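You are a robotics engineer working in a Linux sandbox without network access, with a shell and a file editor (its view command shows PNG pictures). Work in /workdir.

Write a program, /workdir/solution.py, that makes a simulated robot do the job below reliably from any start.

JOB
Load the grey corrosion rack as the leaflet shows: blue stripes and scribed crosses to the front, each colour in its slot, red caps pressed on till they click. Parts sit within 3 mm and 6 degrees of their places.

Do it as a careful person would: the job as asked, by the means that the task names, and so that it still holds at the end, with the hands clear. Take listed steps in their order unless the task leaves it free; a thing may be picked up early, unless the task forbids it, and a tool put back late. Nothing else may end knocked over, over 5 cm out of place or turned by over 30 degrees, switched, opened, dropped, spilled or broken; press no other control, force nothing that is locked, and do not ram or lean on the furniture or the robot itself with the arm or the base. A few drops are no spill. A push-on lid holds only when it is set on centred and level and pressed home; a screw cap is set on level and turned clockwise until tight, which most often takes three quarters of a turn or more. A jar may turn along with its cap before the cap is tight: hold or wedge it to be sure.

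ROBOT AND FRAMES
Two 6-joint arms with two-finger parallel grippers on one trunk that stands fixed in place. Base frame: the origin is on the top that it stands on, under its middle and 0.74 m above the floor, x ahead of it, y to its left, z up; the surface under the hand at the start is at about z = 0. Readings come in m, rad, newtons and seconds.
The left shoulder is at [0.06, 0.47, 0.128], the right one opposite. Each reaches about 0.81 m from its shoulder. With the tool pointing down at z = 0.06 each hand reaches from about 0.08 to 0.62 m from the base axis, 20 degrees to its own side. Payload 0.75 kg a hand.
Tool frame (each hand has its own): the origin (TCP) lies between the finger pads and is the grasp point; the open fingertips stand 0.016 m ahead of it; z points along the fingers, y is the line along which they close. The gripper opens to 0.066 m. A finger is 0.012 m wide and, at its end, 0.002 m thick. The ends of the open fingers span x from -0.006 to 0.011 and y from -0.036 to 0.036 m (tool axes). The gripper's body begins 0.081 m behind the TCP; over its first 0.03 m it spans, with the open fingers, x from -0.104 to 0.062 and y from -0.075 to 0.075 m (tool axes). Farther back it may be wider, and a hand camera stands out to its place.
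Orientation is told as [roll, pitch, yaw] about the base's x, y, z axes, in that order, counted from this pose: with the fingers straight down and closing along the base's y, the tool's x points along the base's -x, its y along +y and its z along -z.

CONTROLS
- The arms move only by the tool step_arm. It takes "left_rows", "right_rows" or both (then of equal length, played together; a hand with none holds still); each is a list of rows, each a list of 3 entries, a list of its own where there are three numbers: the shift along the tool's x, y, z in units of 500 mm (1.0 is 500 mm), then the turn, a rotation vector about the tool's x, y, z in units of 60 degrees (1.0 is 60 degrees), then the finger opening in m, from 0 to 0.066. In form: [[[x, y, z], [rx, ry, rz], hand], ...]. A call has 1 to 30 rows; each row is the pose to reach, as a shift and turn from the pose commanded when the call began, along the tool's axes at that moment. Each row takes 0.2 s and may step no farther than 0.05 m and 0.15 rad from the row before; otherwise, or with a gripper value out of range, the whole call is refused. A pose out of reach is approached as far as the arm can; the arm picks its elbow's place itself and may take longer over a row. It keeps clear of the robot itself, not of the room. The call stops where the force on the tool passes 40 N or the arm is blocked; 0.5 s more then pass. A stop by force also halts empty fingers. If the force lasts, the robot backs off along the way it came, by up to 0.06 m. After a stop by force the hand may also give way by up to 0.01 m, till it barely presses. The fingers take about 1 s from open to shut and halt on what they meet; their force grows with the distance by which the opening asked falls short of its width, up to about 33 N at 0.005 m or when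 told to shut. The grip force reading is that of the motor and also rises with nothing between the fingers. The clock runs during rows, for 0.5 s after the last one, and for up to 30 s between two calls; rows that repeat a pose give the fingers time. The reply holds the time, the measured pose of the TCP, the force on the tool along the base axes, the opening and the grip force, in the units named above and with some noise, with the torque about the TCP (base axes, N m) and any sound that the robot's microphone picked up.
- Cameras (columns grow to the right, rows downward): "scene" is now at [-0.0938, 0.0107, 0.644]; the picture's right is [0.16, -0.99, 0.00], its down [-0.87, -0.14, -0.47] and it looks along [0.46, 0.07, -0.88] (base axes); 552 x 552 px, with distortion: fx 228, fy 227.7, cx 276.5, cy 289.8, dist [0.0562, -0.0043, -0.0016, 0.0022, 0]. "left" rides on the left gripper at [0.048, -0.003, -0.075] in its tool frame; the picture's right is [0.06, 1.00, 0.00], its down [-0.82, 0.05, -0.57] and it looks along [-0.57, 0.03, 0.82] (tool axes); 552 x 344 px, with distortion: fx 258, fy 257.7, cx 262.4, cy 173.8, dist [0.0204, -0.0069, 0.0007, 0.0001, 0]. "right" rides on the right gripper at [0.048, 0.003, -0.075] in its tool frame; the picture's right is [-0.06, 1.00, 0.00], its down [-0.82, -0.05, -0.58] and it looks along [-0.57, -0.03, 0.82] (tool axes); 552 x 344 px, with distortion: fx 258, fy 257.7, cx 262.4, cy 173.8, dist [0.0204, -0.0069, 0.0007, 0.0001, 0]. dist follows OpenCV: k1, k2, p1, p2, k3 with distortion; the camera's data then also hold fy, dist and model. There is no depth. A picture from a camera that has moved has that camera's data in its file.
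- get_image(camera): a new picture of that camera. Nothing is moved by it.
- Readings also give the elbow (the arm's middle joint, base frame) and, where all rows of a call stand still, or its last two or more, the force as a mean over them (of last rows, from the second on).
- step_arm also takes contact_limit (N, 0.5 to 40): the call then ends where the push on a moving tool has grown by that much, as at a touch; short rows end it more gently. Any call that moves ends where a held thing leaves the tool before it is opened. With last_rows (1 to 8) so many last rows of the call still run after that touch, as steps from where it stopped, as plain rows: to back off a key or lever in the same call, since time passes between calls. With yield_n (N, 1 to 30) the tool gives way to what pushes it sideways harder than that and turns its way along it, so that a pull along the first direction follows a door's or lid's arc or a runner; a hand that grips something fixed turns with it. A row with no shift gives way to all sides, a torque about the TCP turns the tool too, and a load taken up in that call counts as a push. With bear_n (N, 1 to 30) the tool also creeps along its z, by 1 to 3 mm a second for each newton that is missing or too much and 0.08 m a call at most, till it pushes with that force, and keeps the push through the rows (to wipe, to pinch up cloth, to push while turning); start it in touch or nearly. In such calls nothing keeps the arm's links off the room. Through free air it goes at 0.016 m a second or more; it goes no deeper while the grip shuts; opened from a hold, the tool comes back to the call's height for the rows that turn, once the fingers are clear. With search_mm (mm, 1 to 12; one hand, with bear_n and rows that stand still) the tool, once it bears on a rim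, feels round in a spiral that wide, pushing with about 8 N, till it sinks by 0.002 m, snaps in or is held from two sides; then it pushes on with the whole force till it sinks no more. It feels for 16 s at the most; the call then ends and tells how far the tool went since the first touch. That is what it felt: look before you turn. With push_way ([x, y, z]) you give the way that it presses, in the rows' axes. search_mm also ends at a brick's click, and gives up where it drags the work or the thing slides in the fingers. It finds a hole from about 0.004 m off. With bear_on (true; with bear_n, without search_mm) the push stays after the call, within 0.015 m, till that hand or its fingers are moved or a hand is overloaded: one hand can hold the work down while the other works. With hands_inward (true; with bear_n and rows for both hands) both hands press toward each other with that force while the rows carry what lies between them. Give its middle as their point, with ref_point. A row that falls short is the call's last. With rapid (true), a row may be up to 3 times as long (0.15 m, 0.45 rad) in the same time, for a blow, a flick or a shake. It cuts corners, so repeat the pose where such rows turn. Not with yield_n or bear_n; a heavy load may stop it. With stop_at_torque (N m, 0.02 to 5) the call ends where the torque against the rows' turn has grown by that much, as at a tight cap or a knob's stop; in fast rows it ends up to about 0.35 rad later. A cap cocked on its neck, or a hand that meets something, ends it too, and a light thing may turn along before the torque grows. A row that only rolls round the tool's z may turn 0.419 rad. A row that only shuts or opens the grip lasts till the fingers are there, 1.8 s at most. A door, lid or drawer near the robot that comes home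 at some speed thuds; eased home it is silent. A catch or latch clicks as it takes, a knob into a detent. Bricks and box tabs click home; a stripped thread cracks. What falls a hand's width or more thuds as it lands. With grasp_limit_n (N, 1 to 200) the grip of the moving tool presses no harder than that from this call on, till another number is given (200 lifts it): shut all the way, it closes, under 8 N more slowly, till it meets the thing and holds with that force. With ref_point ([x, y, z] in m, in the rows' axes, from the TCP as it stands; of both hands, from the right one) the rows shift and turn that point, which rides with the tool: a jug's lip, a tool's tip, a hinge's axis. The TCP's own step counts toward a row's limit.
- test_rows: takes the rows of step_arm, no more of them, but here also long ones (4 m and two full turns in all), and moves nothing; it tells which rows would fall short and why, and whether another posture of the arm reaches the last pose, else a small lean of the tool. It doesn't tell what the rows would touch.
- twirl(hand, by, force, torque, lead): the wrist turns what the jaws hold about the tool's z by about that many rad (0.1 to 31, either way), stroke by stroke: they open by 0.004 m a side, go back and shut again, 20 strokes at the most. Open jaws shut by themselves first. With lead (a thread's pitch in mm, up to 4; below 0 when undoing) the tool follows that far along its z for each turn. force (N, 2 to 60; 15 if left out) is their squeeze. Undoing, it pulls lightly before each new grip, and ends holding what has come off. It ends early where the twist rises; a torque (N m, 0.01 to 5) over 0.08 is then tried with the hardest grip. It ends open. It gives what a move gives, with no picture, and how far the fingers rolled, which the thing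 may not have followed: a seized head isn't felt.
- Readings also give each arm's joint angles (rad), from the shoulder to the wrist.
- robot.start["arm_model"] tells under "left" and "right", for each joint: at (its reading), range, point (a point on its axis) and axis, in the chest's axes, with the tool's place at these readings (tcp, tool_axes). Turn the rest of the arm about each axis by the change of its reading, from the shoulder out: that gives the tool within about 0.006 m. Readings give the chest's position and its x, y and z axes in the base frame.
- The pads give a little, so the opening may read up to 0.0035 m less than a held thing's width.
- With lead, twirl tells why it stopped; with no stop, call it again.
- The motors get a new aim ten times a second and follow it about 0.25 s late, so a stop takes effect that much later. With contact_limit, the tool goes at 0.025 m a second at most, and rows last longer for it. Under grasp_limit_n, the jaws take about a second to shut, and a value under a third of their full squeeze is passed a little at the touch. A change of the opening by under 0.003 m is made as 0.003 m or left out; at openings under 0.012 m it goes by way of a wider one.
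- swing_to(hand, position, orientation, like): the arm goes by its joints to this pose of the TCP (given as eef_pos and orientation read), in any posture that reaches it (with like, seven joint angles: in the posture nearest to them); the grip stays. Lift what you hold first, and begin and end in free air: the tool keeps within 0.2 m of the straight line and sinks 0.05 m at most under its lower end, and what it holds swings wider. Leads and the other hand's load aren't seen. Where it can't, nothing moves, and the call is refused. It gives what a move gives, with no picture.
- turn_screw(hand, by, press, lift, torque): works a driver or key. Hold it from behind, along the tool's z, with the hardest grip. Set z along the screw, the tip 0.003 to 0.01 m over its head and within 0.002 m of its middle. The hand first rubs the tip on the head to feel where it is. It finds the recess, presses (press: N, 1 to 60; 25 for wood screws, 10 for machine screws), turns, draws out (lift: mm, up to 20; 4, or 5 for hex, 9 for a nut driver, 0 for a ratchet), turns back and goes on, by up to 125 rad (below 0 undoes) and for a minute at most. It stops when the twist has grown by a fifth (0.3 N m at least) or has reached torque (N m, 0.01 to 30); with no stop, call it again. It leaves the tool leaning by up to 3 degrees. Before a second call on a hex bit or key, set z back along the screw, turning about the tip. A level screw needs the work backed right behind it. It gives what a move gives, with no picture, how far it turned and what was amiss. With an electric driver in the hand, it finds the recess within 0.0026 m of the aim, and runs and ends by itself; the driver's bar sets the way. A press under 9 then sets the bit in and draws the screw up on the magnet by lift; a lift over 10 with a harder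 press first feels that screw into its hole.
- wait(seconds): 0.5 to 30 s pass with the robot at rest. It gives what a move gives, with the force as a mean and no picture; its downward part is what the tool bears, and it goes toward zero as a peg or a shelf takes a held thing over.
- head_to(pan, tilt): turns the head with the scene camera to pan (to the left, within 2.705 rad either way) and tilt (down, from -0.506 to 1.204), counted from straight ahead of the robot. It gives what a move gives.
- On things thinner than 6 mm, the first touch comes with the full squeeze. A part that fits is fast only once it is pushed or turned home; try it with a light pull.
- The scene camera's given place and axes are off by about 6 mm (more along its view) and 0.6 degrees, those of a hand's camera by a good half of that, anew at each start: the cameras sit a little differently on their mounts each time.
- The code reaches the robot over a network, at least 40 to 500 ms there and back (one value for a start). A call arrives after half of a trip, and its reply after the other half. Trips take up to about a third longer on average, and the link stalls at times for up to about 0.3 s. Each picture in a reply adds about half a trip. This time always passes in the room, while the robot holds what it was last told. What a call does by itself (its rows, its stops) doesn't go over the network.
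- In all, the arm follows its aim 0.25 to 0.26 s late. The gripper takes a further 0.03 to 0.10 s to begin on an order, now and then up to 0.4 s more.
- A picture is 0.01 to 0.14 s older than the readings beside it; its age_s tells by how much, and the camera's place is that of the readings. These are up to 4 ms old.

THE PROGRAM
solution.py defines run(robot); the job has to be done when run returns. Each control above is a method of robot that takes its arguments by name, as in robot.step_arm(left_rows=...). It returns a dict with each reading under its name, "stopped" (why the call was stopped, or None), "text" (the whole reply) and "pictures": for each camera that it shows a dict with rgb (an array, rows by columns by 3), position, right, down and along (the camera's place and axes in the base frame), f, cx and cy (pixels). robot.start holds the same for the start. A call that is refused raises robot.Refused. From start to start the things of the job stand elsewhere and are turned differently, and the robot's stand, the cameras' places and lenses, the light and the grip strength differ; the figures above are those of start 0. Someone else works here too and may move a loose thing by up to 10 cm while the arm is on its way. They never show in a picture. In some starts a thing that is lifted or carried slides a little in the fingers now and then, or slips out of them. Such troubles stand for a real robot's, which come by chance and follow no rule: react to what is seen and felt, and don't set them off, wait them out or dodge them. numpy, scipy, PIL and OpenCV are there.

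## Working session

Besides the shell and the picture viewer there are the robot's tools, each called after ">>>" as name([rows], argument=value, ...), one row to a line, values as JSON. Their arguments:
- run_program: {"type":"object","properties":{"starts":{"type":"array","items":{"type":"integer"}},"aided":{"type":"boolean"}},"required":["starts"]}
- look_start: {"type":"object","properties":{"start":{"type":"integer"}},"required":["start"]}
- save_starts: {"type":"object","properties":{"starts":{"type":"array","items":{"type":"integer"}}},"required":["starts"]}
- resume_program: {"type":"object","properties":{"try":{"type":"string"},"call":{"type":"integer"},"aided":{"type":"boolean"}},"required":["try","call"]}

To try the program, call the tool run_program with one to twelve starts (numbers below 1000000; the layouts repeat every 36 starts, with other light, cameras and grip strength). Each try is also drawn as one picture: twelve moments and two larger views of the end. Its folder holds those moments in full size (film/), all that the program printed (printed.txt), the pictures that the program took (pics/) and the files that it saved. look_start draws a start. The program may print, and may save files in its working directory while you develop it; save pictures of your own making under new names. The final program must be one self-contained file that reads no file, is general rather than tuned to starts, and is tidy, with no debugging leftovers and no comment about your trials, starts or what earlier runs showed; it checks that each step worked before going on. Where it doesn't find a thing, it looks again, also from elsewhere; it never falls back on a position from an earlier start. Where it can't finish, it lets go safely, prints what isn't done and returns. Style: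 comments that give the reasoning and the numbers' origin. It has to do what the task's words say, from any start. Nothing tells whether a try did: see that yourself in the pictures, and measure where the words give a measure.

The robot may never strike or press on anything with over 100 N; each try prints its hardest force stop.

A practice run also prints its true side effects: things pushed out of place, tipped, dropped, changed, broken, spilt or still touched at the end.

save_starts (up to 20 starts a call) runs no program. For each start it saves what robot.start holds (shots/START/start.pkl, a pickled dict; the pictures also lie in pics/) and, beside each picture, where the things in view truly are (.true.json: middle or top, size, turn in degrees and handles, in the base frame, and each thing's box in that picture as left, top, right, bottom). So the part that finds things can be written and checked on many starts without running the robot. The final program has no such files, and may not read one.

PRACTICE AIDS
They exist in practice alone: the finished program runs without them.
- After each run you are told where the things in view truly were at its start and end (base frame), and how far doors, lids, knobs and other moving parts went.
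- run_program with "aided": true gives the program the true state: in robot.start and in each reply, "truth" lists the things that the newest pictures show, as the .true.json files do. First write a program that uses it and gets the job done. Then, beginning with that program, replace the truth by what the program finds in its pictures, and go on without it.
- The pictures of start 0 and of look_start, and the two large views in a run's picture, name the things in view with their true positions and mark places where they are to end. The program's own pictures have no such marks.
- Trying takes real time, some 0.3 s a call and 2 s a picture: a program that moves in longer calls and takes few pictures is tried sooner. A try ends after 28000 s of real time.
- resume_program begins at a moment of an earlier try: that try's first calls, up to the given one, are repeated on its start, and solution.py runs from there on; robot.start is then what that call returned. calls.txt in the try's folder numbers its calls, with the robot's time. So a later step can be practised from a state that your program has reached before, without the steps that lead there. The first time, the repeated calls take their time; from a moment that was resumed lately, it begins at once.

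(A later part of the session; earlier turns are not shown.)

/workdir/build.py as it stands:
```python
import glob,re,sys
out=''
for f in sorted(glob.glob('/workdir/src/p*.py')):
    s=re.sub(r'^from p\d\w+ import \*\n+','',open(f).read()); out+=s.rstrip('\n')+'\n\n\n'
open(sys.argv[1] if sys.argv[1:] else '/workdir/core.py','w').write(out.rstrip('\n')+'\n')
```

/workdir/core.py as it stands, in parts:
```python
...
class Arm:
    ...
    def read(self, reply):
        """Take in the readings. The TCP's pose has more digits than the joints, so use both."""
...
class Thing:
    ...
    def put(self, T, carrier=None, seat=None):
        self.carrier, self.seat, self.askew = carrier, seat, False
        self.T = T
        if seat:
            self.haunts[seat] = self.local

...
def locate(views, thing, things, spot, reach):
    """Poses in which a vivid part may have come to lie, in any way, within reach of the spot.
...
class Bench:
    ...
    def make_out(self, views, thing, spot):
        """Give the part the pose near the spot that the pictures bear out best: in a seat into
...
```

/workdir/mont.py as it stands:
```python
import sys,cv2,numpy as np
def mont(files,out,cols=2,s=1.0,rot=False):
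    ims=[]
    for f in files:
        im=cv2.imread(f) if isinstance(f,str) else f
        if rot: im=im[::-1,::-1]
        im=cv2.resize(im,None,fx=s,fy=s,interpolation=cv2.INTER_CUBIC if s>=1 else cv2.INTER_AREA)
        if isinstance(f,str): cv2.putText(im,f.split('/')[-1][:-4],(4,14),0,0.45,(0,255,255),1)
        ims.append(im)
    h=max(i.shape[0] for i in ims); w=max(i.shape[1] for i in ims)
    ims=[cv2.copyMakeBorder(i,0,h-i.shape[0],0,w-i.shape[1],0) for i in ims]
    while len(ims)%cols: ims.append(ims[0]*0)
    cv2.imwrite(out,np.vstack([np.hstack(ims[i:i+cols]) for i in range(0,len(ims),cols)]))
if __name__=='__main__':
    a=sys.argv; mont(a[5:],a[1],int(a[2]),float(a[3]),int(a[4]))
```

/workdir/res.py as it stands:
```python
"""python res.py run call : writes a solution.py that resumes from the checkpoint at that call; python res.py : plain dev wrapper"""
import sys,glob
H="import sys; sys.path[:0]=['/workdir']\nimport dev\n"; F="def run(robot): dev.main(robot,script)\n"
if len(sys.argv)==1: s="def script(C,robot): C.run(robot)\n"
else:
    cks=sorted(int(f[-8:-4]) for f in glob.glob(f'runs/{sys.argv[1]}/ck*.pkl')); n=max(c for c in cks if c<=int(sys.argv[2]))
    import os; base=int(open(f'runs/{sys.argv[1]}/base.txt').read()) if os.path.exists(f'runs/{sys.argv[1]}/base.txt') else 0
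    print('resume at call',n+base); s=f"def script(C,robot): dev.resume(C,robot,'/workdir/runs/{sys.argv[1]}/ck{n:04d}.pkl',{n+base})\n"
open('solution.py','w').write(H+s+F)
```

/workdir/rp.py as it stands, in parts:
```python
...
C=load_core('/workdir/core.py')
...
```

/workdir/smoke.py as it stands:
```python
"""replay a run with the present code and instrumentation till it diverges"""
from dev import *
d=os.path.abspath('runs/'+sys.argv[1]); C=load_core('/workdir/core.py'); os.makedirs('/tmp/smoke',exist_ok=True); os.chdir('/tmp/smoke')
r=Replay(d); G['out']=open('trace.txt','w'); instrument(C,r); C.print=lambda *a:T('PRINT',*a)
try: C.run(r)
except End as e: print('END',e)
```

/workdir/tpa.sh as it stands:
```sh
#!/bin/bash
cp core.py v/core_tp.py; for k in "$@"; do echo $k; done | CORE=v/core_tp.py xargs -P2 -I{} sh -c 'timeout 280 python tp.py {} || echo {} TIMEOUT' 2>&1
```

```bash
cd /workdir && cat src/p5*; cat loc.py; cat rp.py
```

```text
from p4_vision import *


# ----------------------------------------------------------------------------------------------
# Finding things in one picture
# ----------------------------------------------------------------------------------------------

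TABLE_LOW, TABLE_HIGH = np.array([0.0, -0.72]), np.array([0.8, 0.72])    # the part that is searched
ON_LEVEL = (0.02, 0.02, 0.3 * MM, 0.002, 0.002, 0.3)       # free to slide and turn, but resting


def on_table(points):
    return ((points[..., :2] > TABLE_LOW) & (points[..., :2] < TABLE_HIGH)).all(-1)


def support(things, point):
    """The flat thing under this point (None for the table), and the height of its top."""
    for thing in things:
        top = {RACK: RACK_TOP, TRAY: TRAY_TOP}.get(thing.kind)
        if top and np.all(np.abs(apply(inv(thing.T), point)[:2]) < thing.shape.boxes[0][1, :2]):
            return thing, top * MM
    return None, 0.0


def group_of(thing, things):
    """The thing, with those that sit in it so snugly that their edges show its place too."""
    snug = {STAND: PANEL, RACK: BAR}.get(thing.kind)
    return [thing] + [t for t in things if t.carrier is thing and t.seat and t.kind is snug]


def blobs(view, mask, kind):
    """Middles of the patches in the mask that could be a thing of this kind, largest first."""
    joined = cv2.morphologyEx((mask & view.free).astype(np.uint8), cv2.MORPH_CLOSE, np.ones((3, 3)))
    _, _, stats, centres = cv2.connectedComponentsWithStats(joined)
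    height = apply(kind.rests[0], kind.shape.middle)[2]
    sides = np.sort(np.ptp(kind.shape.corners, axis=0))
    found = []
    for area, uv in zip(stats[1:, cv2.CC_STAT_AREA], centres[1:]):
        point = view.on_level(uv, height)[0]
        scale = view.focal[0] / ((point - view.eye) @ view.T[:3, 2])
        if on_table(point) and 0.08 < area / (sides[1] * sides[2] * scale ** 2) < 5:
            found.append((area, tuple(uv)))
    return [np.array(uv) for _, uv in sorted(found, reverse=True)]


def coverage(view, thing, others):
    """How much of the thing's outline in the picture is filled with its colour."""
    if thing.colour is None:
        return 0.5
    points = np.vstack([apply(thing.T, hull.mean(0) + share * (hull - hull.mean(0)))
                        for hull in thing.shape.hulls for share in (0.2, 0.45, 0.7)])
    shown = view.sees(view.project(points))
    for other in others + view.limbs:
        if other is not thing and other is not thing.carrier:
            back = inv(other.T)
            shown &= ~other.shape.hides(apply(back, points), apply(back, view.eye))
    return view.lookup(view.colours[thing.colour], view.project(points))[shown].sum() / (shown.sum() + 1)


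def showing(view, thing, others):
    """1 if enough of the thing's edges are in plain view to judge by, else less."""
    edges = len(thing.shape.edges(apply(inv(thing.T), view.eye))[0])
    return min(1, len(view.edges_of(thing, others)[0]) / (0.3 * edges))


def plausibility(view, thing, others, sunk=False):
    """Less than 1 if little of the thing shows, or if it would be stuck in another. The models
    have no holes, so a part that may have sunk into one is allowed a fifth of itself in there."""
    skin = apply(thing.T, thing.kind.skin)
    stuck = any((other.shape.distance(apply(inv(other.T), skin)) < -4 * MM - other.doubt / 2).mean() > 0.2 * sunk
                for other in others if other.carrier is not thing)
    return showing(view, thing, others) * (0.4 if stuck else 1)


def recognise(view, thing, things, uv, reach):
    """Try each way in which the thing can rest near this pixel; keep the best, return its score."""
    kind, group = thing.kind, group_of(thing, things)
    others = [t for t in things if t is not thing]
    step, results = 10 * DEG, []
    for rest in kind.rests:
        middle = apply(rest, kind.shape.middle)
        carrier, level = support(others, view.on_level(uv, middle[2] + 0.01)[0])
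        if kind in (RACK, TRAY, STAND, LEAFLET):
            carrier, level = None, 0.0
        point = view.on_level(uv, middle[2] + level)[0]
        upright, trials = kind.turned and abs(rest[2, 2]) > 0.9, []
        for yaw in [0] if upright else np.arange(-kind.swivel * DEG, kind.swivel * DEG, step):
            thing.put(at(*point, yaw) @ at(*-middle) @ rest, carrier)
            trials.append((search(view, group, others, reach), thing.T))
        scores = np.array([score for score, _ in trials])
        peaks = np.flatnonzero(maximum_filter(scores, 3, mode="wrap") == scores)
        for T in [trials[k][1] for k in peaks[np.argsort(-scores[peaks])[:4]]]:
            thing.put(T, carrier)
            search(view, group, others, reach / 3, [0] if upright else np.linspace(-step, step, 5) / 2)
            score = fit([view], group, others, at(*thing.middle), ON_LEVEL)[0] / 2
            score = (score + view.best_shift(group, others, 1)[0]) * plausibility(view, thing, others)
            # From afar, a standing funnel looks much like one that lies a little farther off.
            results.append((score * (1.15 if upright and kind is FUNNEL else 1), thing.T, carrier))
    score, T, carrier = max(results, key=lambda result: result[0])
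    thing.put(T, carrier)
    return score


def discover(view, thing, things, tries=3):
    """Look for the thing at the largest patches of its colour, with all that could be taken for it
    blanked out. Returns a score, pose and carrier for each patch, the best first."""
    alike = {CAP: (FUNNEL, PANEL), BAR: (TRAY,), PANEL: (CAP, FUNNEL, STAND)}.get(thing.kind, ())
    others = [t for t in things if t is not thing and t.carrier is not thing]
    known = [t for t in others if t.kind in (thing.kind, *alike)]
    # The leaflet has pictures of all parts. Only a funnel is tall enough to show in front of it.
    known += [Thing(LEAFLET, t.T @ at(z=0.07 * (thing.kind is FUNNEL))) for t in others if t.kind is LEAFLET]
    if thing.colour:
        mask = view.colours["bright" if thing.kind is BAR else thing.colour] > (0.3 if thing.kind is CAP else 0.5)
    else:
        mask = view.unexplained(others)
    mask &= ~view.covered_by(known + [Thing(MOUNTS, STANDING)], 2)
    view, results = view.without(known), []
    for uv in blobs(view, mask, thing.kind)[:tries]:
        score = recognise(view, thing, things, uv, max(0.6 * thing.shape.radius, 0.012))
        results.append((score, thing.T, thing.carrier))
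    return sorted(results, key=lambda result: -result[0])


def votes(view, thing, others, points):
    """For each point: 1 if the picture speaks for the thing being there, -1 if against, else 0."""
    # Closing fills in a panel's cross. A colour that another thing accounts for tells nothing.
    size = int(4 * MM * view.focal[0] / np.linalg.norm(points.mean(0) - view.eye)) + 2
    image = 2 * cv2.morphologyEx(view.colours[thing.colour], cv2.MORPH_CLOSE, np.ones((size, size))) - 1
    alike = view.covered_by([t for t in others if t.colour == thing.colour or t.kind is LEAFLET], 1)
    uv = view.project(points)
    found = view.lookup(np.where(alike, image.clip(None, 0), image), uv) * view.sees(uv)
    for other in others + view.limbs:
        behind = np.flatnonzero(view.lookup(view.covered_by([other]), uv) & (found != 0))
        back = inv(other.T)
        found[behind[other.shape.hides(apply(back, points[behind]), apply(back, view.eye))]] = 0
    return found


def locate(views, thing, things, spot, reach):
    """Poses in which a vivid part may have come to lie, in any way, within reach of the spot.
    The pictures vote for the cells of a grid, and random poses climb to where the area that they
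    show gathers the most votes."""
    others, shape, random = [t for t in things if t is not thing], thing.shape, np.random.default_rng(0)
    cell = (reach + shape.radius) / 32
    corner, size = np.r_[spot[:2] - 32 * cell, 0], (65, 65, int((max(spot[2], 0.05) + shape.radius) / cell) + 5)
    points = corner + cell * np.indices(size).reshape(3, -1).T
    grids = [gaussian_filter(votes(view, thing, others, points).reshape(size), 0.5) for view in views]
    skin = random.permutation(thing.kind.skin)[:90]
    normals = np.array([shape.distance(skin + d) - shape.distance(skin - d) for d in np.eye(3) * 3 * MM]).T
    normals = np.array([(1, 0, 0) if thing.kind is PANEL else unit(normal) for normal in normals])
    skin = 0.95 * (skin - shape.middle)

    def score(turns, middles):
        cells, total = (skin @ turns.transpose(0, 2, 1) + middles[:, None] - corner) / cell, 0
        for view, grid in zip(views, grids):
            way = ((view.eye - middles)[:, None] @ turns)[:, 0]
            area = np.abs(way @ normals.T) / np.linalg.norm(way, axis=1)[:, None] ** 3
            total = total + (map_coordinates(grid, cells.T, order=1, cval=-1).T * area).mean(1)
        return total

    chance = sum(grids).ravel().clip(0) ** 4 + 1e-12
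    middles = points[random.choice(len(points), 3000, p=chance / chance.sum())]
    turns = Rotation.random(len(middles), random_state=0).as_matrix()
    scores = score(turns, middles)
    for stride in np.geomspace(0.5, 0.02, 90):
        kept = np.argsort(-scores)[:max(len(scores) * 24 // 25, 200)]
        turns, middles, scores = turns[kept], middles[kept], scores[kept]
        steps = random.normal(0, stride, (2, len(middles), 3))
        tried = Rotation.from_rotvec(steps[0]).as_matrix() @ turns, middles + steps[1] * shape.radius / 3
        new = score(*tried)
        better = new > scores
        turns[better], middles[better], scores[better] = tried[0][better], tried[1][better], new[better]
    found = []
    for _ in range(5):
        k = scores.argmax()
        # The outline is much the same with the part turned end over end, or back to front.
        flips = ((1, 1, 1), (1, -1, -1), (-1, -1, 1), (-1, 1, -1))[:2 if thing.kind.turned else 4]
        found += [pose(turns[k] * flip, middles[k]) @ at(*-shape.middle) for flip in flips]
        scores[(np.linalg.norm(middles - middles[k], axis=1) < 0.1 * shape.radius)
               & (np.abs(turns[:, :, 2] @ turns[k][:, 2]) > 0.99)] = -np.inf
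    return found


def borne_out(views, thing, things):
    """Fit a part's pose, free in all directions, and tell how well the pictures bear it out."""
    others = [t for t in things if t is not thing]
    share = fit(views, [thing], things, at(*thing.middle), spread(4, 8), (6, 4, 3, 2, 1.5, 1.5))[0]
    if thing.kind in VIVID:
        share *= min(1, np.median([coverage(view, thing, others) for view in views]) / 0.5)
    above = apply(thing.T, thing.shape.corners)[:, 2].min() > -4 * MM
    return share * above * np.sort([plausibility(view, thing, others, True) for view in views])[-2:].mean()


def sample(view, image, thing, points, others):
    """Mean of the image at those points of the thing (mm) that show; nan if too few do."""
    points = apply(thing.T, np.array(points) * MM)
    uv = view.project(points)
    shown = view.sees(uv)
    for other in others:
        back = inv(other.T)
        shown &= ~other.shape.hides(apply(back, points), apply(back, view.eye))
    return view.lookup(image, uv)[shown].mean(0) if shown.mean() > 0.3 else np.nan


def read_stripe(view, bar, others):
    """Turn the bar's frame so that the blue stripe is at its front. If the face towards the camera
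    is plain, the stripe is on the other one."""
    side = np.sign(apply(inv(bar.T), view.eye)[0])
    blue = sample(view, view.colours["blue"], bar, [(16 * side, y, 13) for y in range(-100, 101, 5)], others)
    if not (abs(unit(view.eye - bar.middle) @ bar.T[:3, 0]) > 0.2 and abs(blue - 0.35) > 0.15):
        return False
    if (blue > 0.35) != (side < 0):
        bar.T = bar.T @ at(0.8 * MM, yaw=np.pi)
    return True


def read_panel(view, panel, others):
    """Read the panel's colour, and turn its frame so that the cross is at its front. The cross
    is the only thing on a panel that has much blue in it."""
    x = np.sign(apply(inv(panel.T), view.eye)[0])
    plain = [(x, y, z) for y, z in product((-4, 0, 4), (60, 65, 70))]
    plain += [(x, y, z) for y, z in product((-20, -16, 16, 20), (42, 45, 48))]
    cross = [(x, 0.73 * s * d, 46.5 + d) for s, d in product((1, -1), range(-16, 17, 2))]
    shares = [sample(view, view.colours[name], panel, plain, others) for name in PANEL_COLOURS]
    blue = cv2.dilate(view.rgb[..., 2], np.ones((3, 3)))
    contrast = sample(view, blue, panel, cross, others) / sample(view, blue, panel, plain, others)
    face_on = abs(unit(view.eye - panel.middle) @ panel.T[:3, 0])
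    if not (np.max(shares) > 0.4 and contrast > 0 and face_on > 0.25):
        return False
    panel.colour = PANEL_COLOURS[np.argmax(shares)]
    if (contrast > 1.25) != (x < 0):
        panel.T = panel.T @ at(yaw=np.pi)
    return True
from rp import *
def views_at(run,ck,calls):
    d=f'runs/{run}'; L=read_log(d); r=Replay(d,0); ck=max(int(f[-8:-4]) for f in glob.glob(d+'/ck*.pkl') if int(f[-8:-4])<=ck)
    j,a=load(C,f'{d}/ck{ck:04d}.pkl',r); V=[]
    for call in calls:
        while L[call][0]!='get_image': call+=1
        r.n=call-1; rep=[e[2] for e in L[:call] if isinstance(e[2],dict) and 'left_eef_pos' in e[2]][-1]
        for arm in j.arms: arm.read(rep)
        V.append(j.picture(next(a for a in j.arms if a.hand==L[call][1]['camera'])))
    return j,V
def test(run,ck,calls,name,spot,reach=.05):
    j,V=views_at(run,ck,calls); spot=np.array(spot)*1e-3
    t=min((t for t in j.things if str(t)==name),key=lambda t:0 if t.astray else np.linalg.norm(t.middle-spot)); T0=t.T
    t.put(C.NOWHERE); t0=time.time(); s=C.locate(V,t,j.things,spot,reach)
    print(run,calls,name,f'{s:.2f} {time.time()-t0:.1f}s',(t.middle*1e3).round(1),t.T[:3,2].round(2).tolist(),'was',(C.apply(T0,t.shape.middle)*1e3).round(1))
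    return [zoom(v,j.things,t.middle if s else spot,60,2,only=[t],lab=f'{c}') for v,c in zip(V,calls)]+[np.zeros((240,240,3),np.uint8)]*(3-len(V))
if __name__=='__main__':
    ims=test('023_start7',840,(835,837,840),'black panel',(360,-137,64))
    ims+=test('023_start5',1169,(1119,1122,1125),'yellow panel',(321,320,60))
    ims+=test('023_start5',312,(306,309,312),'funnel',(307,-158,46))
    ims+=test('023_start5',276,(296,297),'funnel',(307,-158,46))
    mont(ims,'v/a.png',6,1)
"""Replay helpers: job,args,robot = start(run, call) replays from the last checkpoint at or before call till that call; pairs(run) gives the state at stereo pictures."""
from dev import *
from mont import mont
C=load_core('/workdir/core.py')
def state(run,call,until='stereo'):
    """job state on entering the stereo() whose second picture is `call` (replayed with the run's own code), with fresh views"""
    d=f'runs/{run}'; O=load_core(d+'/core_used.py')
    ck=max(int(f[-8:-4]) for f in glob.glob(d+'/ck*.pkl') if int(f[-8:-4])<call-1)
    r=Replay(d,ck); j,a=load(O,f'{d}/ck{ck:04d}.pkl',r); st=O.Job.stereo; O.print=lambda *a:None
    class Stop(BaseException): pass
    def stereo(s,*a):
        if r.n>=call-2: raise Stop(a)
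        return st(s,*a)
    O.Job.stereo=stereo
    try: j.advance(*a)
    except Stop as e:
        b=io.BytesIO(); save(O,(j,e.args[0]),'/tmp/st.pkl',r); sys.modules['core']=C; j,a=load(C,'/tmp/st.pkl',r); return j,a,r
def zoom(v,things,p,half=45,s=5,only=None,lab=''):
    im=draw(v,things,s,rot=False,only=only); u=(v.project(p)[0]*s).astype(int); h=half*s
    im=cv2.copyMakeBorder(im,h,h,h,h,0); u=u.clip(0,(v.width*s,v.height*s)); im=im[u[1]:u[1]+2*h,u[0]:u[0]+2*h][::-1,::-1].copy()
    cv2.putText(im,lab,(4,20),0,.7,(0,255,255),2); return im
def at_view(run,ck,call):
    """job from checkpoint ck with the arms as read at picture `call`, and that view"""
    ck=max(int(f[-8:-4]) for f in glob.glob(f'runs/{run}/ck*.pkl') if int(f[-8:-4])<=ck)
    r=Replay(f'runs/{run}',call-1); j,a=load(C,f'runs/{run}/ck{ck:04d}.pkl',r); sys.modules['core']=C
    rep=[e[2] for e in r.L[:call] if isinstance(e[2],dict) and 'left_eef_pos' in e[2]][-1]
    for arm in j.arms: arm.read(rep); vars(arm).setdefault('mount',None)
    cam=r.L[call][1]['camera']; return j,j.view(next((a for a in j.arms if a.hand==cam),None))
```

```bash
cd /workdir && python - <<'E'
s=open('loc.py').read()
s=s.replace("t.put(C.NOWHERE); t0=time.time(); s=C.locate(V,t,j.things,spot,reach)","t0=time.time(); s=j.make_out(V,t,spot)")
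s=s.replace("'was',","t.seat and 'seat',t.askew,'was',")
open('loc.py','w').write(s)
E
python loc.py && python smoke.py 023_start9 2>&1 | tail -5
```

```text
023_start7 (835, 837, 840) black panel 0.82 10.5s [ 367.  -128.6   68.9] [0.31, 0.38, 0.87] seat True was [ 357.2 -137.5   79.4]
023_start5 (1119, 1122, 1125) yellow panel 0.56 3.4s [342.7 304.5  56.9] [0.04, 1.0, 0.09] None False was [366.3 184.9  64.3]
023_start5 (306, 309, 312) funnel 0.85 3.4s [ 272.4 -176.5   39.7] [-0.87, -0.49, -0.06] None False was [9000.    0.   36.]
023_start5 (296, 297) funnel 0.24 2.7s [ 323.9 -197.6   45.8] [0.02, 0.0, 1.0] None False was [ 314.2 -404.6   36.1]
END 201 wanted step_arm None
```

View /workdir/v/a.png

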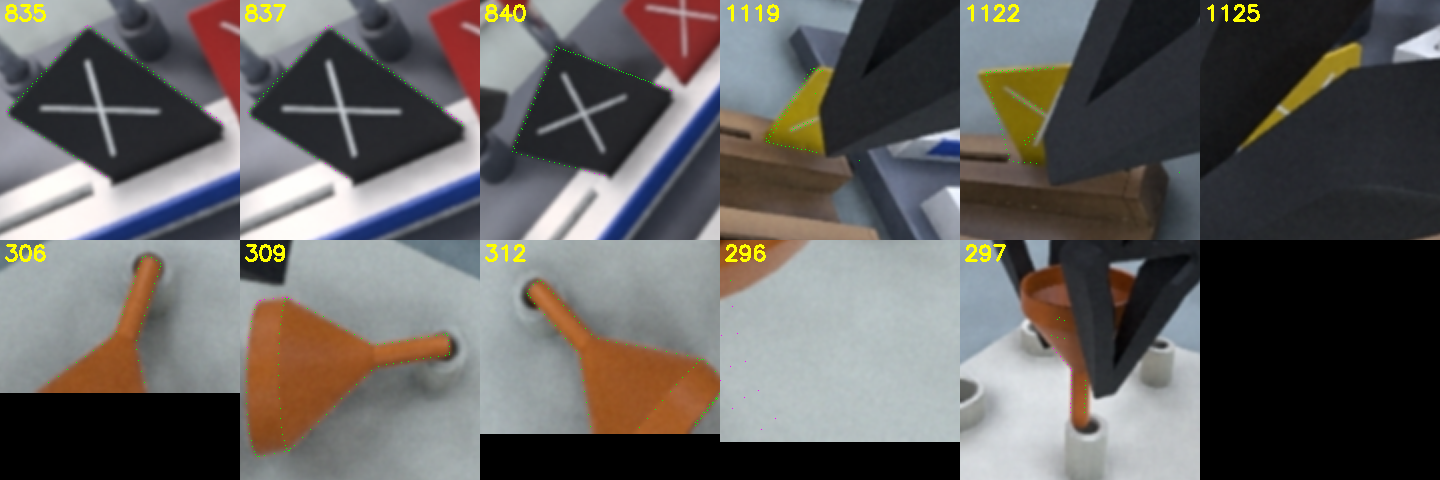

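```bash
cd /workdir && cat src/p3* | sed -n 215,386p
```

```text
NOWHERE = at(x=9.0)         # a thing that has gone astray is kept here, out of every way and view


def lying(tilt, height):
    """Resting pose of a thing that has fallen over towards +x; its foot is at that height."""
    return pose(rot_y(tilt * DEG), (0, 0, height * MM))


class Kind:
    def __init__(self, name, shape, colour, rests=(STANDING,), turned=False, swivel=180):
        self.name, self.shape, self.colour = name, shape.finish(), colour
        self.rests = rests          # the poses in which it can rest on a flat top
        self.skin = shape.surface(max(shape.radius / 14, 7 * MM))
        self.turned = turned        # the same all round its z axis
        self.swivel = swivel        # how far it may be turned from facing the robot, degrees



RACK = Kind("rack", rack_shape(), "grey", swivel=45)
TRAY = Kind("tray", tray_shape(), "cream", swivel=80)
STAND = Kind("stand", stand_shape(), "wood or panel", swivel=80)
LEAFLET = Kind("leaflet", leaflet_shape(), "white", [lying(30, 7)], swivel=45)
BAR = Kind("bar", bar_shape(), "white")
ROD = Kind("rod", rod_shape(), None, [STANDING, lying(90, 6)], turned=True)
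CAP = Kind("cap", cap_shape(), "red", [STANDING, lying(90, 7.4)], turned=True)
TUBE = Kind("tube", tube_shape(), None, [STANDING, lying(90, 12)], turned=True)
FUNNEL = Kind("funnel", funnel_shape(), "orange", [STANDING, lying(69.6, 3.75)], turned=True)
PANEL = Kind("panel", panel_shape(), "panel", [lying(90, 1), lying(-90, 1)])
VIVID = (CAP, FUNNEL, PANEL)        # kinds that have to show their colour to count as seen


class Thing:
    """A thing rests on the table, or moves with its carrier: another thing, or an arm."""

    def __init__(self, kind, T, carrier=None, colour=None):
        self.kind, self.shape, self.colour = kind, kind.shape, colour or kind.colour
        self.carrier, self.local = carrier, T
        self.seat = None
        self.doubt = 0.0            # how far its place may be off
        self.askew = False          # in its seat, but not home
        self.clicked = False
        self.last_seen = None       # where it was before it went astray
        self.haunts = {}            # the seats that it has been in or on its way to, and its pose there
        self.failures = []          # arm, grasp and seat of each move of it that went wrong

    @property
    def T(self):
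        return self.local if self.carrier is None else self.carrier.T @ self.local

    @T.setter
    def T(self, T):
        self.local = T if self.carrier is None else inv(self.carrier.T) @ T

    @property
    def middle(self):
        return apply(self.T, self.shape.middle)

    @property
    def astray(self):
        return self.middle[0] > NOWHERE[0, 3] / 2

    def put(self, T, carrier=None, seat=None):
        self.carrier, self.seat, self.askew = carrier, seat, False
        self.T = T
        if seat:
            self.haunts[seat] = self.local

    def off_home(self, T):
        """Is T too far from the thing's pose in its seat? The job allows 3 mm and 6 degrees; the
        thing cannot truly lie deeper than its seat lets it."""
        shift = inv(self.T)[:3, :3] @ (apply(T, self.shape.middle) - self.middle)
        turn = angle(T[:3, 2], self.T[:3, 2]) if self.kind.turned else np.linalg.norm(difference(self.T, T)[3:])
        return exceeds(np.r_[shift[:2], max(shift[2], 0), turn], 2.9, 5.7)

    def __str__(self):
        return f"{self.colour} panel" if self.kind is PANEL else self.kind.name


# A pose of a thing relative to its carrier, how deep it is stuck in there, and a cost for using it.
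Place = namedtuple("Place", "local depth cost", defaults=[0.0])


class Seat:
    """Where a thing of some kind belongs. It is let go at one of the entries and ends at `home`."""

    def __init__(self, kind, carrier, local, depth, colour=None, entries=None):
        self.kind, self.carrier, self.colour = kind, carrier, colour or kind.colour
        self.home = Place(local, depth * MM)
        self.entries = entries or [self.home]

    def pose(self, local=None):
        base = STANDING if self.carrier is None else self.carrier.T
        return base @ (self.home.local if local is None else local)


def socket(kind, carrier, xy, floor, rim):
    return Seat(kind, carrier, at(xy[0] * MM, xy[1] * MM, floor * MM), rim - floor)


def cap_seat(rod):
    """The cap slides 12 mm down the rod's tip freely; the last millimetre is the click."""
    return Seat(CAP, rod, at(z=81 * MM), 13, entries=[Place(at(z=82 * MM), 12 * MM)])


def funnel_seat(tube):
    """The cone is as wide as the tube's bore 38.4 mm above the end of the spout. It is let go a
    little higher, as it would wedge if it were pressed in."""
    return Seat(FUNNEL, tube, at(z=61.6 * MM), 38.4, entries=[Place(at(z=62.2 * MM), 37.8 * MM)])


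def slot(bar, y, colour):
    """A panel rests 17 mm deep in its slot and leans back by 21 degrees. One that leans less goes
    in only part of the way and slides home when it is let go; this gives the hand more room."""
    def leaning(lean, depth):
        return pose(rot_y(lean * DEG), (2.2 * MM, y * MM, 22 * MM)) @ at(z=-depth * MM)
    entries = [Place(leaning(lean, depth), depth * MM, cost)
               for lean, depth, cost in ((17, 15, 0), (9, 9, 0.7), (4.5, 6.7, 1.5), (0, 5.2, 2.8))]
    return Seat(PANEL, bar, leaning(21.3, 16.9), 16.9, colour, entries)


# The robot's own parts, measured by looking at one hand with the other's camera.
# Cross-sections of a finger in the tool frame: z, x from, x to, inner and outer face (from the pad).
FINGER = np.array([(16, -1.5, 8.5, 0, 2), (0, -7, 13, 0, 8.5), (-20, -16, 16.5, 2.5, 20),
                   (-42, -26, 27, 4, 25), (-55, -25, 24, 4, 25), (-72, -18, 18, 4, 25)])
PAD_MIDDLE_X, FINGERTIP_Z = 3.5 * MM, 16 * MM


def finger_shape(side):
    shape, levels = Shape(), [16, 13, 9, 4, -2, -8, -14, -21, -28, -35, -56, -72]
    for high, low in zip(levels, levels[1:]):
        x0, x1, y0, y1 = (np.interp((high + low) / 2, FINGER[::-1, 0], c) for c in FINGER[::-1, 1:].T)
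        shape.box(x0, x1, *sorted((side * y0, side * y1)), low, high, edges=False)
    return shape


def hand_shape():
    shape = Shape().cone(0, 0, -235, 40, -130)                  # wrist
    for box in ((-18, 18, -75, 75, -95, -72),                   # rail
                (-35, 20, -30, 30, -130, -95),                  # motor
                (-104, -35, -22, 22, -137, -97),                # unused camera on its bracket
                (20, 62, -22, 22, -92, -72)):                   # the hand's camera
        shape.box(*box, edges=False)
    return shape


def mount_shape():
    """The arms' bases and the head's pole."""
    shape = Shape().cone(40, 0, 0, 60, 100).box(-150, 50, -30, 30, 100, 350, edges=False)
    for y in (470, -470):
        shape.cone(60, y, 0, 110, 25).cone(60, y, 25, 75, 165)
    return shape


FINGERS = {side: Kind("finger", finger_shape(side), "black") for side in (1, -1)}
HAND = Kind("hand", hand_shape(), "black")
FOREARM_LINK = Kind("forearm", Shape().cone(0, 0, -30, 35, 300), "black")
UPPER_LINK = Kind("upper arm", Shape().cone(30, 0, 0, 55, 300), "black")
MOUNTS = Kind("mounts", mount_shape(), "black")


def arm_parts(arm, q, gap):
    """The kind and pose of each part of the arm, from the fingers back."""
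    T = arm.true_pose(q)
    points, turn = chain(arm.hand, q)[1], rot_z(q[0])
    return [(FINGERS[side], T @ at(y=side * gap / 2)) for side in FINGERS] + [
        (HAND, T), (FOREARM_LINK, pose(turn @ rot_y(q[1] + q[2]), points[2])),
        (UPPER_LINK, pose(turn @ rot_y(q[1]), points[0]))]


def body(arm, q=None):
    """The arm as a list of things, to stand in the other arm's way or view."""
    return [Thing(kind, T) for kind, T in arm_parts(arm, arm.q if q is None else q, arm.gap)]
```

```bash
cd /workdir && python build.py && python res.py && cat solution.py && ./tpa.sh 0
```

```text
import sys; sys.path[:0]=['/workdir']
import dev
def script(C,robot): C.run(robot)
def run(robot): dev.main(robot,script)
0 rR2 rR1 cR4 cR3 tL2 tR0 fL1 fR1 bL3 bL1 pL3 pL1 pL1 pL3 pL0 pL0 pL1 pL1 cpu 32
```

>>> run_program(starts=[5,7,8,9,11,35,12,13])

```text
start 5: the program ran to its end; ended at 1324 s after 808 calls; force stops 0; side effects: none; picture: runs/024_start5/film.png
truly, at the start (base frame, m): slotted bar middle [0.428, 0.42, 0.011], turned -91.0 degrees; slotted bar middle [0.535, 0.496, 0.011], turned 66.0 degrees; scribed panel middle [0.356, 0.496, 0.051], turned -102.0 degrees; scribed panel middle [0.293, 0.509, 0.051], turned -102.0 degrees; scribed panel middle [0.331, 0.378, 0.051], turned -102.0 degrees; scribed panel middle [0.269, 0.391, 0.051], turned -102.0 degrees; scribed panel middle [0.319, 0.32, 0.051], turned -102.0 degrees; scribed panel middle [0.257, 0.333, 0.051], turned -102.0 degrees; scribed panel middle [0.343, 0.437, 0.051], turned -102.0 degrees; scribed panel middle [0.281, 0.45, 0.051], turned -102.0 degrees; rod sample middle [0.219, -0.224, 0.057], turned -95.0 degrees; measuring tube middle [0.385, -0.166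, 0.06], turned -95.0 degrees; fog funnel middle [0.311, -0.405, 0.036], turned 118.0 degrees; rod sample middle [0.214, -0.274, 0.057], turned -95.0 degrees; measuring tube middle [0.376, -0.262, 0.06], turned -95.0 degrees; fog funnel middle [0.554, -0.24, 0.036], turned -39.0 degrees
truly, at the end (base frame, m): slotted bar middle [0.289, 0.095, 0.034], turned -90.0 degrees; slotted bar middle [0.355, 0.096, 0.034], turned -90.0 degrees; scribed panel middle [0.297, 0.185, 0.064], turned -90.0 degrees; scribed panel middle [0.365, 0.006, 0.064], turned -90.0 degrees; scribed panel middle [0.298, 0.065, 0.064], turned -90.0 degrees; scribed panel middle [0.298, 0.006, 0.064], turned -90.0 degrees; scribed panel middle [0.364, 0.186, 0.064], turned -90.0 degrees; scribed panel middle [0.364, 0.125, 0.064], turned -90.0 degrees; scribed panel middle [0.364, 0.066, 0.064], turned -90.0 degrees; scribed panel middle [0.298, 0.125, 0.064], turned -90.0 degrees; rod sample middle [0.431, 0.131, 0.07], turned 14.0 degrees; measuring tube middle [0.43, 0.208, 0.073], turned -45.0 degrees; fog funnel middle [0.43, 0.208, 0.121], turned -153.0 degrees; rod sample middle [0.43, 0.061, 0.07], turned -120.0 degrees; measuring tube middle [0.431, -0.017, 0.073], turned -89.0 degrees; fog funnel middle [0.431, -0.017, 0.12], turned -26.0 degrees
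Trying again, as the rod does not go into its seat. x1; Trying again, as the rod has slid in the fingers. x3; Trying again, as the red panel has slid in the fingers. x1; The rack is loaded. x1

start 7: the program ran to its end; ended at 1363 s after 783 calls; force stops 0; side effects: none; picture: runs/024_start7/film.png
truly, at the start (base frame, m): slotted bar middle [0.424, 0.267, 0.011], turned -85.0 degrees; slotted bar middle [0.687, 0.153, 0.011], turned 116.0 degrees; scribed panel middle [0.24, 0.333, 0.051], turned -61.0 degrees; scribed panel middle [0.184, 0.302, 0.051], turned -61.0 degrees; scribed panel middle [0.298, 0.228, 0.051], turned -61.0 degrees; scribed panel middle [0.242, 0.197, 0.051], turned -61.0 degrees; scribed panel middle [0.327, 0.176, 0.051], turned -61.0 degrees; scribed panel middle [0.271, 0.145, 0.051], turned -61.0 degrees; scribed panel middle [0.269, 0.281, 0.051], turned -61.0 degrees; scribed panel middle [0.213, 0.25, 0.051], turned -61.0 degrees; rod sample middle [0.314, -0.457, 0.057], turned -87.0 degrees; measuring tube middle [0.471, -0.377, 0.06], turned -87.0 degrees; fog funnel middle [0.124, -0.271, 0.036], turned 104.0 degrees; rod sample middle [0.317, -0.507, 0.057], turned -87.0 degrees; measuring tube middle [0.475, -0.473, 0.06], turned -87.0 degrees; fog funnel middle [0.407, -0.391, 0.046], turned -54.0 degrees
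truly, at the end (base frame, m): slotted bar middle [0.354, -0.105, 0.034], turned -90.0 degrees; slotted bar middle [0.288, -0.104, 0.034], turned -90.0 degrees; scribed panel middle [0.297, -0.015, 0.064], turned -90.0 degrees; scribed panel middle [0.363, -0.194, 0.064], turned -90.0 degrees; scribed panel middle [0.297, -0.134, 0.064], turned -90.0 degrees; scribed panel middle [0.297, -0.195, 0.064], turned -90.0 degrees; scribed panel middle [0.363, -0.015, 0.064], turned -90.0 degrees; scribed panel middle [0.363, -0.074, 0.064], turned -90.0 degrees; scribed panel middle [0.363, -0.135, 0.064], turned -90.0 degrees; scribed panel middle [0.297, -0.074, 0.064], turned -90.0 degrees; rod sample middle [0.43, -0.14, 0.07], turned -44.0 degrees; measuring tube middle [0.43, -0.217, 0.073], turned -75.0 degrees; fog funnel middle [0.43, -0.217, 0.121], turned 58.0 degrees; rod sample middle [0.43, -0.07, 0.07], turned -1.0 degrees; measuring tube middle [0.43, 0.007, 0.073], turned -45.0 degrees; fog funnel middle [0.43, 0.007, 0.12], turned -12.0 degrees
Trying again, as the tube lies otherwise than it seemed. x1; Trying again, as the red panel is not where it was. x1; Trying again, as the red panel lies otherwise than it seemed. x1; Trying again, as the red panel has slid in the fingers. x1; The rack is loaded. x1

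start 8: the program ran to its end; ended at 1106 s after 702 calls; force stops 0; side effects: none; picture: runs/024_start8/film.png
truly, at the start (base frame, m): slotted bar middle [0.41, 0.428, 0.011], turned -93.0 degrees; slotted bar middle [0.517, 0.342, 0.011], turned -94.0 degrees; scribed panel middle [0.341, 0.482, 0.051], turned -88.0 degrees; scribed panel middle [0.277, 0.48, 0.051], turned -88.0 degrees; scribed panel middle [0.346, 0.362, 0.051], turned -88.0 degrees; scribed panel middle [0.282, 0.36, 0.051], turned -88.0 degrees; scribed panel middle [0.348, 0.302, 0.051], turned -88.0 degrees; scribed panel middle [0.284, 0.3, 0.051], turned -88.0 degrees; scribed panel middle [0.343, 0.422, 0.051], turned -88.0 degrees; scribed panel middle [0.279, 0.42, 0.051], turned -88.0 degrees; rod sample middle [0.307, -0.27, 0.057], turned -92.0 degrees; measuring tube middle [0.47, -0.203, 0.06], turned -92.0 degrees; fog funnel middle [0.157, -0.316, 0.036], turned -169.0 degrees; measuring tube middle [0.466, -0.299, 0.06], turned -92.0 degrees; fog funnel middle [0.371, -0.343, 0.046], turned 0.0 degrees; masking cap middle [0.28, -0.094, 0.008], turned 106.0 degrees
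truly, at the end (base frame, m): slotted bar middle [0.288, 0.095, 0.034], turned -90.0 degrees; slotted bar middle [0.354, 0.095, 0.034], turned -90.0 degrees; scribed panel middle [0.298, 0.185, 0.064], turned -90.0 degrees; scribed panel middle [0.364, 0.005, 0.064], turned -90.0 degrees; scribed panel middle [0.364, 0.185, 0.064], turned -90.0 degrees; scribed panel middle [0.298, 0.004, 0.064], turned -90.0 degrees; scribed panel middle [0.298, 0.064, 0.064], turned -90.0 degrees; scribed panel middle [0.364, 0.124, 0.064], turned -90.0 degrees; scribed panel middle [0.364, 0.065, 0.064], turned -90.0 degrees; scribed panel middle [0.298, 0.124, 0.064], turned -90.0 degrees; rod sample middle [0.43, 0.13, 0.07], turned 10.0 degrees; measuring tube middle [0.43, -0.017, 0.073], turned -70.0 degrees; fog funnel middle [0.43, -0.017, 0.12], turned -108.0 degrees; rod sample middle [0.43, 0.06, 0.07], turned -74.0 degrees; measuring tube middle [0.43, 0.207, 0.073], turned -61.0 degrees; fog funnel middle [0.43, 0.208, 0.121], turned 135.0 degrees
Trying again, as the rod has slid in the fingers. x2; The rack is loaded. x1

start 9: the program ran to its end; ended at 1121 s after 679 calls; force stops 1, the hardest at 40 N; side effects: none; picture: runs/024_start9/film.png
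truly, at the start (base frame, m): slotted bar middle [0.183, 0.256, 0.011], turned 70.0 degrees; slotted bar middle [0.467, 0.271, 0.011], turned 85.0 degrees; scribed panel middle [0.399, 0.352, 0.051], turned -98.0 degrees; scribed panel middle [0.335, 0.361, 0.051], turned -98.0 degrees; scribed panel middle [0.382, 0.233, 0.051], turned -98.0 degrees; scribed panel middle [0.319, 0.242, 0.051], turned -98.0 degrees; scribed panel middle [0.374, 0.174, 0.051], turned -98.0 degrees; scribed panel middle [0.311, 0.182, 0.051], turned -98.0 degrees; scribed panel middle [0.391, 0.293, 0.051], turned -98.0 degrees; scribed panel middle [0.327, 0.301, 0.051], turned -98.0 degrees; rod sample middle [0.242, -0.515, 0.057], turned -65.0 degrees; measuring tube middle [0.356, -0.381, 0.06], turned -65.0 degrees; fog funnel middle [0.159, -0.093, 0.036], turned -74.0 degrees; rod sample middle [0.263, -0.56, 0.057], turned -65.0 degrees; measuring tube middle [0.397, -0.468, 0.06], turned -65.0 degrees; fog funnel middle [0.537, -0.323, 0.036], turned 82.0 degrees
truly, at the end (base frame, m): slotted bar middle [0.354, -0.105, 0.034], turned -90.0 degrees; slotted bar middle [0.288, -0.105, 0.034], turned -90.0 degrees; scribed panel middle [0.364, -0.135, 0.064], turned -90.0 degrees; scribed panel middle [0.364, -0.195, 0.064], turned -90.0 degrees; scribed panel middle [0.297, -0.135, 0.064], turned -90.0 degrees; scribed panel middle [0.297, -0.196, 0.064], turned -90.0 degrees; scribed panel middle [0.363, -0.014, 0.064], turned -90.0 degrees; scribed panel middle [0.363, -0.075, 0.064], turned -90.0 degrees; scribed panel middle [0.297, -0.016, 0.064], turned -90.0 degrees; scribed panel middle [0.297, -0.075, 0.064], turned -90.0 degrees; rod sample middle [0.43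, -0.07, 0.07], turned -14.0 degrees; measuring tube middle [0.43, -0.217, 0.073], turned -46.0 degrees; fog funnel middle [0.43, 0.007, 0.121], turned -43.0 degrees; rod sample middle [0.421, -0.123, 0.029], turned -53.0 degrees; measuring tube middle [0.43, 0.006, 0.073], turned 2.0 degrees; fog funnel middle [0.43, -0.217, 0.12], turned 109.0 degrees
Trying again, as the right arm was stopped: stopped in row 19 (right h x1; Trying again, as the rod is not home in its seat. x1; Trying again, as no hand can bring a rod to its seat. x5; Trying again, as the black panel has slid in the fingers. x1; Trying again, as the left arm cannot reach that far. x1; Not done: rods, caps. x1

start 11: the program ran to its end; ended at 1176 s after 722 calls; force stops 0; side effects: none; picture: runs/024_start11/film.png
truly, at the start (base frame, m): slotted bar middle [0.372, 0.256, 0.011], turned -88.0 degrees; slotted bar middle [0.485, 0.232, 0.011], turned -98.0 degrees; scribed panel middle [0.241, 0.28, 0.051], turned -110.0 degrees; scribed panel middle [0.181, 0.301, 0.051], turned -110.0 degrees; scribed panel middle [0.2, 0.167, 0.051], turned -110.0 degrees; scribed panel middle [0.14, 0.189, 0.051], turned -110.0 degrees; scribed panel middle [0.18, 0.11, 0.051], turned -110.0 degrees; scribed panel middle [0.12, 0.132, 0.051], turned -110.0 degrees; scribed panel middle [0.221, 0.223, 0.051], turned -110.0 degrees; scribed panel middle [0.161, 0.245, 0.051], turned -110.0 degrees; rod sample middle [0.259, -0.435, 0.057], turned -89.0 degrees; measuring tube middle [0.418, -0.358, 0.06], turned -89.0 degrees; fog funnel middle [0.448, -0.568, 0.036], turned -96.0 degrees; rod sample middle [0.261, -0.485, 0.057], turned -89.0 degrees; measuring tube middle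 [0.42, -0.454, 0.06], turned -89.0 degrees; fog funnel middle [0.633, -0.297, 0.036], turned 114.0 degrees
truly, at the end (base frame, m): slotted bar middle [0.354, -0.105, 0.034], turned -90.0 degrees; slotted bar middle [0.288, -0.104, 0.034], turned -90.0 degrees; scribed panel middle [0.363, -0.135, 0.064], turned -90.0 degrees; scribed panel middle [0.363, -0.194, 0.064], turned -90.0 degrees; scribed panel middle [0.363, -0.016, 0.064], turned -90.0 degrees; scribed panel middle [0.297, -0.195, 0.064], turned -90.0 degrees; scribed panel middle [0.297, -0.135, 0.064], turned -90.0 degrees; scribed panel middle [0.363, -0.075, 0.064], turned -90.0 degrees; scribed panel middle [0.297, -0.014, 0.064], turned -90.0 degrees; scribed panel middle [0.297, -0.075, 0.064], turned -90.0 degrees; rod sample middle [0.43, -0.14, 0.07], turned -59.0 degrees; measuring tube middle [0.43, -0.217, 0.073], turned -77.0 degrees; fog funnel middle [0.43, 0.007, 0.12], turned -35.0 degrees; rod sample middle [0.43, -0.07, 0.07], turned -77.0 degrees; measuring tube middle [0.43, 0.007, 0.073], turned -30.0 degrees; fog funnel middle [0.43, -0.217, 0.12], turned 103.0 degrees
Trying again, as the cap lies otherwise than it seemed. x1; Trying again, as the tube lies otherwise than it seemed. x1; The rack is loaded. x1

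start 35: the program ran to its end; ended at 1435 s after 807 calls; force stops 0; side effects: none; picture: runs/024_start35/film.png
truly, at the start (base frame, m): slotted bar middle [0.456, 0.222, 0.011], turned -98.0 degrees; slotted bar middle [0.658, 0.206, 0.011], turned 65.0 degrees; scribed panel middle [0.273, 0.32, 0.051], turned -66.0 degrees; scribed panel middle [0.215, 0.294, 0.051], turned -66.0 degrees; scribed panel middle [0.323, 0.211, 0.051], turned -66.0 degrees; scribed panel middle [0.264, 0.185, 0.051], turned -66.0 degrees; scribed panel middle [0.347, 0.156, 0.051], turned -66.0 degrees; scribed panel middle [0.289, 0.13, 0.051], turned -66.0 degrees; scribed panel middle [0.298, 0.266, 0.051], turned -66.0 degrees; scribed panel middle [0.24, 0.239, 0.051], turned -66.0 degrees; rod sample middle [0.267, -0.449, 0.057], turned -89.0 degrees; measuring tube middle [0.426, -0.373, 0.06], turned -89.0 degrees; fog funnel middle [0.189, -0.116, 0.036], turned -85.0 degrees; rod sample middle [0.268, -0.499, 0.057], turned -89.0 degrees; measuring tube middle [0.428, -0.469, 0.06], turned -89.0 degrees; fog funnel middle [0.353, -0.624, 0.036], turned 121.0 degrees
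truly, at the end (base frame, m): slotted bar middle [0.354, -0.105, 0.034], turned -90.0 degrees; slotted bar middle [0.287, -0.105, 0.034], turned -90.0 degrees; scribed panel middle [0.297, -0.015, 0.064], turned -90.0 degrees; scribed panel middle [0.363, -0.195, 0.064], turned -90.0 degrees; scribed panel middle [0.364, -0.014, 0.064], turned -90.0 degrees; scribed panel middle [0.297, -0.195, 0.064], turned -90.0 degrees; scribed panel middle [0.297, -0.134, 0.064], turned -90.0 degrees; scribed panel middle [0.363, -0.075, 0.064], turned -90.0 degrees; scribed panel middle [0.363, -0.135, 0.064], turned -90.0 degrees; scribed panel middle [0.297, -0.075, 0.064], turned -90.0 degrees; rod sample middle [0.43, -0.14, 0.07], turned -46.0 degrees; measuring tube middle [0.43, 0.007, 0.073], turned -45.0 degrees; fog funnel middle [0.43, 0.007, 0.121], turned -53.0 degrees; rod sample middle [0.43, -0.07, 0.07], turned -6.0 degrees; measuring tube middle [0.43, -0.217, 0.073], turned -66.0 degrees; fog funnel middle [0.43, -0.217, 0.12], turned 174.0 degrees
Trying again, as the left arm was stopped: stopped in row 4 (left hand x1; Trying again, as the yellow panel lies otherwise than it seemed. x1; The rack is loaded. x1

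start 12: the program ran to its end; ended at 1097 s after 695 calls; force stops 0; side effects: none; picture: runs/024_start12/film.png
truly, at the start (base frame, m): slotted bar middle [0.424, 0.242, 0.011], turned -84.0 degrees; slotted bar middle [0.525, 0.234, 0.011], turned -98.0 degrees; scribed panel middle [0.254, 0.315, 0.051], turned -59.0 degrees; scribed panel middle [0.199, 0.282, 0.051], turned -59.0 degrees; scribed panel middle [0.315, 0.212, 0.051], turned -59.0 degrees; scribed panel middle [0.26, 0.179, 0.051], turned -59.0 degrees; scribed panel middle [0.346, 0.16, 0.051], turned -59.0 degrees; scribed panel middle [0.291, 0.127, 0.051], turned -59.0 degrees; scribed panel middle [0.285, 0.263, 0.051], turned -59.0 degrees; scribed panel middle [0.23, 0.23, 0.051], turned -59.0 degrees; rod sample middle [0.28, -0.44, 0.057], turned -90.0 degrees; measuring tube middle [0.44, -0.367, 0.06], turned -90.0 degrees; fog funnel middle [0.52, -0.549, 0.036], turned 91.0 degrees; rod sample middle [0.28, -0.49, 0.057], turned -90.0 degrees; measuring tube middle [0.44, -0.463, 0.06], turned -90.0 degrees; fog funnel middle [0.403, -0.301, 0.036], turned 179.0 degrees
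truly, at the end (base frame, m): slotted bar middle [0.355, -0.105, 0.034], turned -90.0 degrees; slotted bar middle [0.288, -0.104, 0.034], turned -90.0 degrees; scribed panel middle [0.297, -0.014, 0.064], turned -90.0 degrees; scribed panel middle [0.364, -0.194, 0.064], turned -90.0 degrees; scribed panel middle [0.297, -0.135, 0.064], turned -90.0 degrees; scribed panel middle [0.297, -0.194, 0.064], turned -90.0 degrees; scribed panel middle [0.364, -0.014, 0.064], turned -90.0 degrees; scribed panel middle [0.364, -0.075, 0.064], turned -90.0 degrees; scribed panel middle [0.364, -0.135, 0.064], turned -90.0 degrees; scribed panel middle [0.297, -0.075, 0.064], turned -90.0 degrees; rod sample middle [0.43, -0.07, 0.07], turned -44.0 degrees; measuring tube middle [0.43, -0.217, 0.073], turned -76.0 degrees; fog funnel middle [0.43, 0.007, 0.12], turned 151.0 degrees; rod sample middle [0.43, -0.14, 0.07], turned -44.0 degrees; measuring tube middle [0.43, 0.007, 0.073], turned -29.0 degrees; fog funnel middle [0.43, -0.217, 0.121], turned 179.0 degrees
The rack is loaded. x1

start 13: the program ran to its end; ended at 1400 s after 753 calls; force stops 0; side effects: none; picture: runs/024_start13/film.png
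truly, at the start (base frame, m): slotted bar middle [0.335, 0.218, 0.011], turned -79.0 degrees; slotted bar middle [0.553, 0.259, 0.011], turned 94.0 degrees; scribed panel middle [0.249, 0.323, 0.051], turned -95.0 degrees; scribed panel middle [0.185, 0.329, 0.051], turned -95.0 degrees; scribed panel middle [0.238, 0.204, 0.051], turned -95.0 degrees; scribed panel middle [0.175, 0.209, 0.051], turned -95.0 degrees; scribed panel middle [0.233, 0.144, 0.051], turned -95.0 degrees; scribed panel middle [0.169, 0.15, 0.051], turned -95.0 degrees; scribed panel middle [0.244, 0.264, 0.051], turned -95.0 degrees; scribed panel middle [0.18, 0.269, 0.051], turned -95.0 degrees; rod sample middle [0.235, -0.42, 0.057], turned -92.0 degrees; measuring tube middle [0.398, -0.354, 0.06], turned -92.0 degrees; fog funnel middle [0.618, -0.4, 0.036], turned 89.0 degrees; rod sample middle [0.233, -0.47, 0.057], turned -92.0 degrees; measuring tube middle [0.394, -0.45, 0.06], turned -92.0 degrees; fog funnel middle [0.52, -0.519, 0.036], turned -46.0 degrees
truly, at the end (base frame, m): slotted bar middle [0.289, -0.105, 0.034], turned -90.0 degrees; slotted bar middle [0.354, -0.104, 0.034], turned -90.0 degrees; scribed panel middle [0.364, -0.135, 0.064], turned -90.0 degrees; scribed panel middle [0.364, -0.195, 0.064], turned -90.0 degrees; scribed panel middle [0.298, -0.135, 0.064], turned -90.0 degrees; scribed panel middle [0.298, -0.196, 0.064], turned -90.0 degrees; scribed panel middle [0.364, -0.014, 0.064], turned -90.0 degrees; scribed panel middle [0.364, -0.075, 0.064], turned -90.0 degrees; scribed panel middle [0.298, -0.016, 0.064], turned -90.0 degrees; scribed panel middle [0.298, -0.074, 0.064], turned -90.0 degrees; rod sample middle [0.43, -0.07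, 0.07], turned -90.0 degrees; measuring tube middle [0.43, -0.217, 0.073], turned -74.0 degrees; fog funnel middle [0.43, -0.217, 0.12], turned -134.0 degrees; rod sample middle [0.43, -0.14, 0.07], turned -45.0 degrees; measuring tube middle [0.43, 0.007, 0.073], turned -28.0 degrees; fog funnel middle [0.43, 0.008, 0.121], turned 14.0 degrees
The rack is loaded. x1
```

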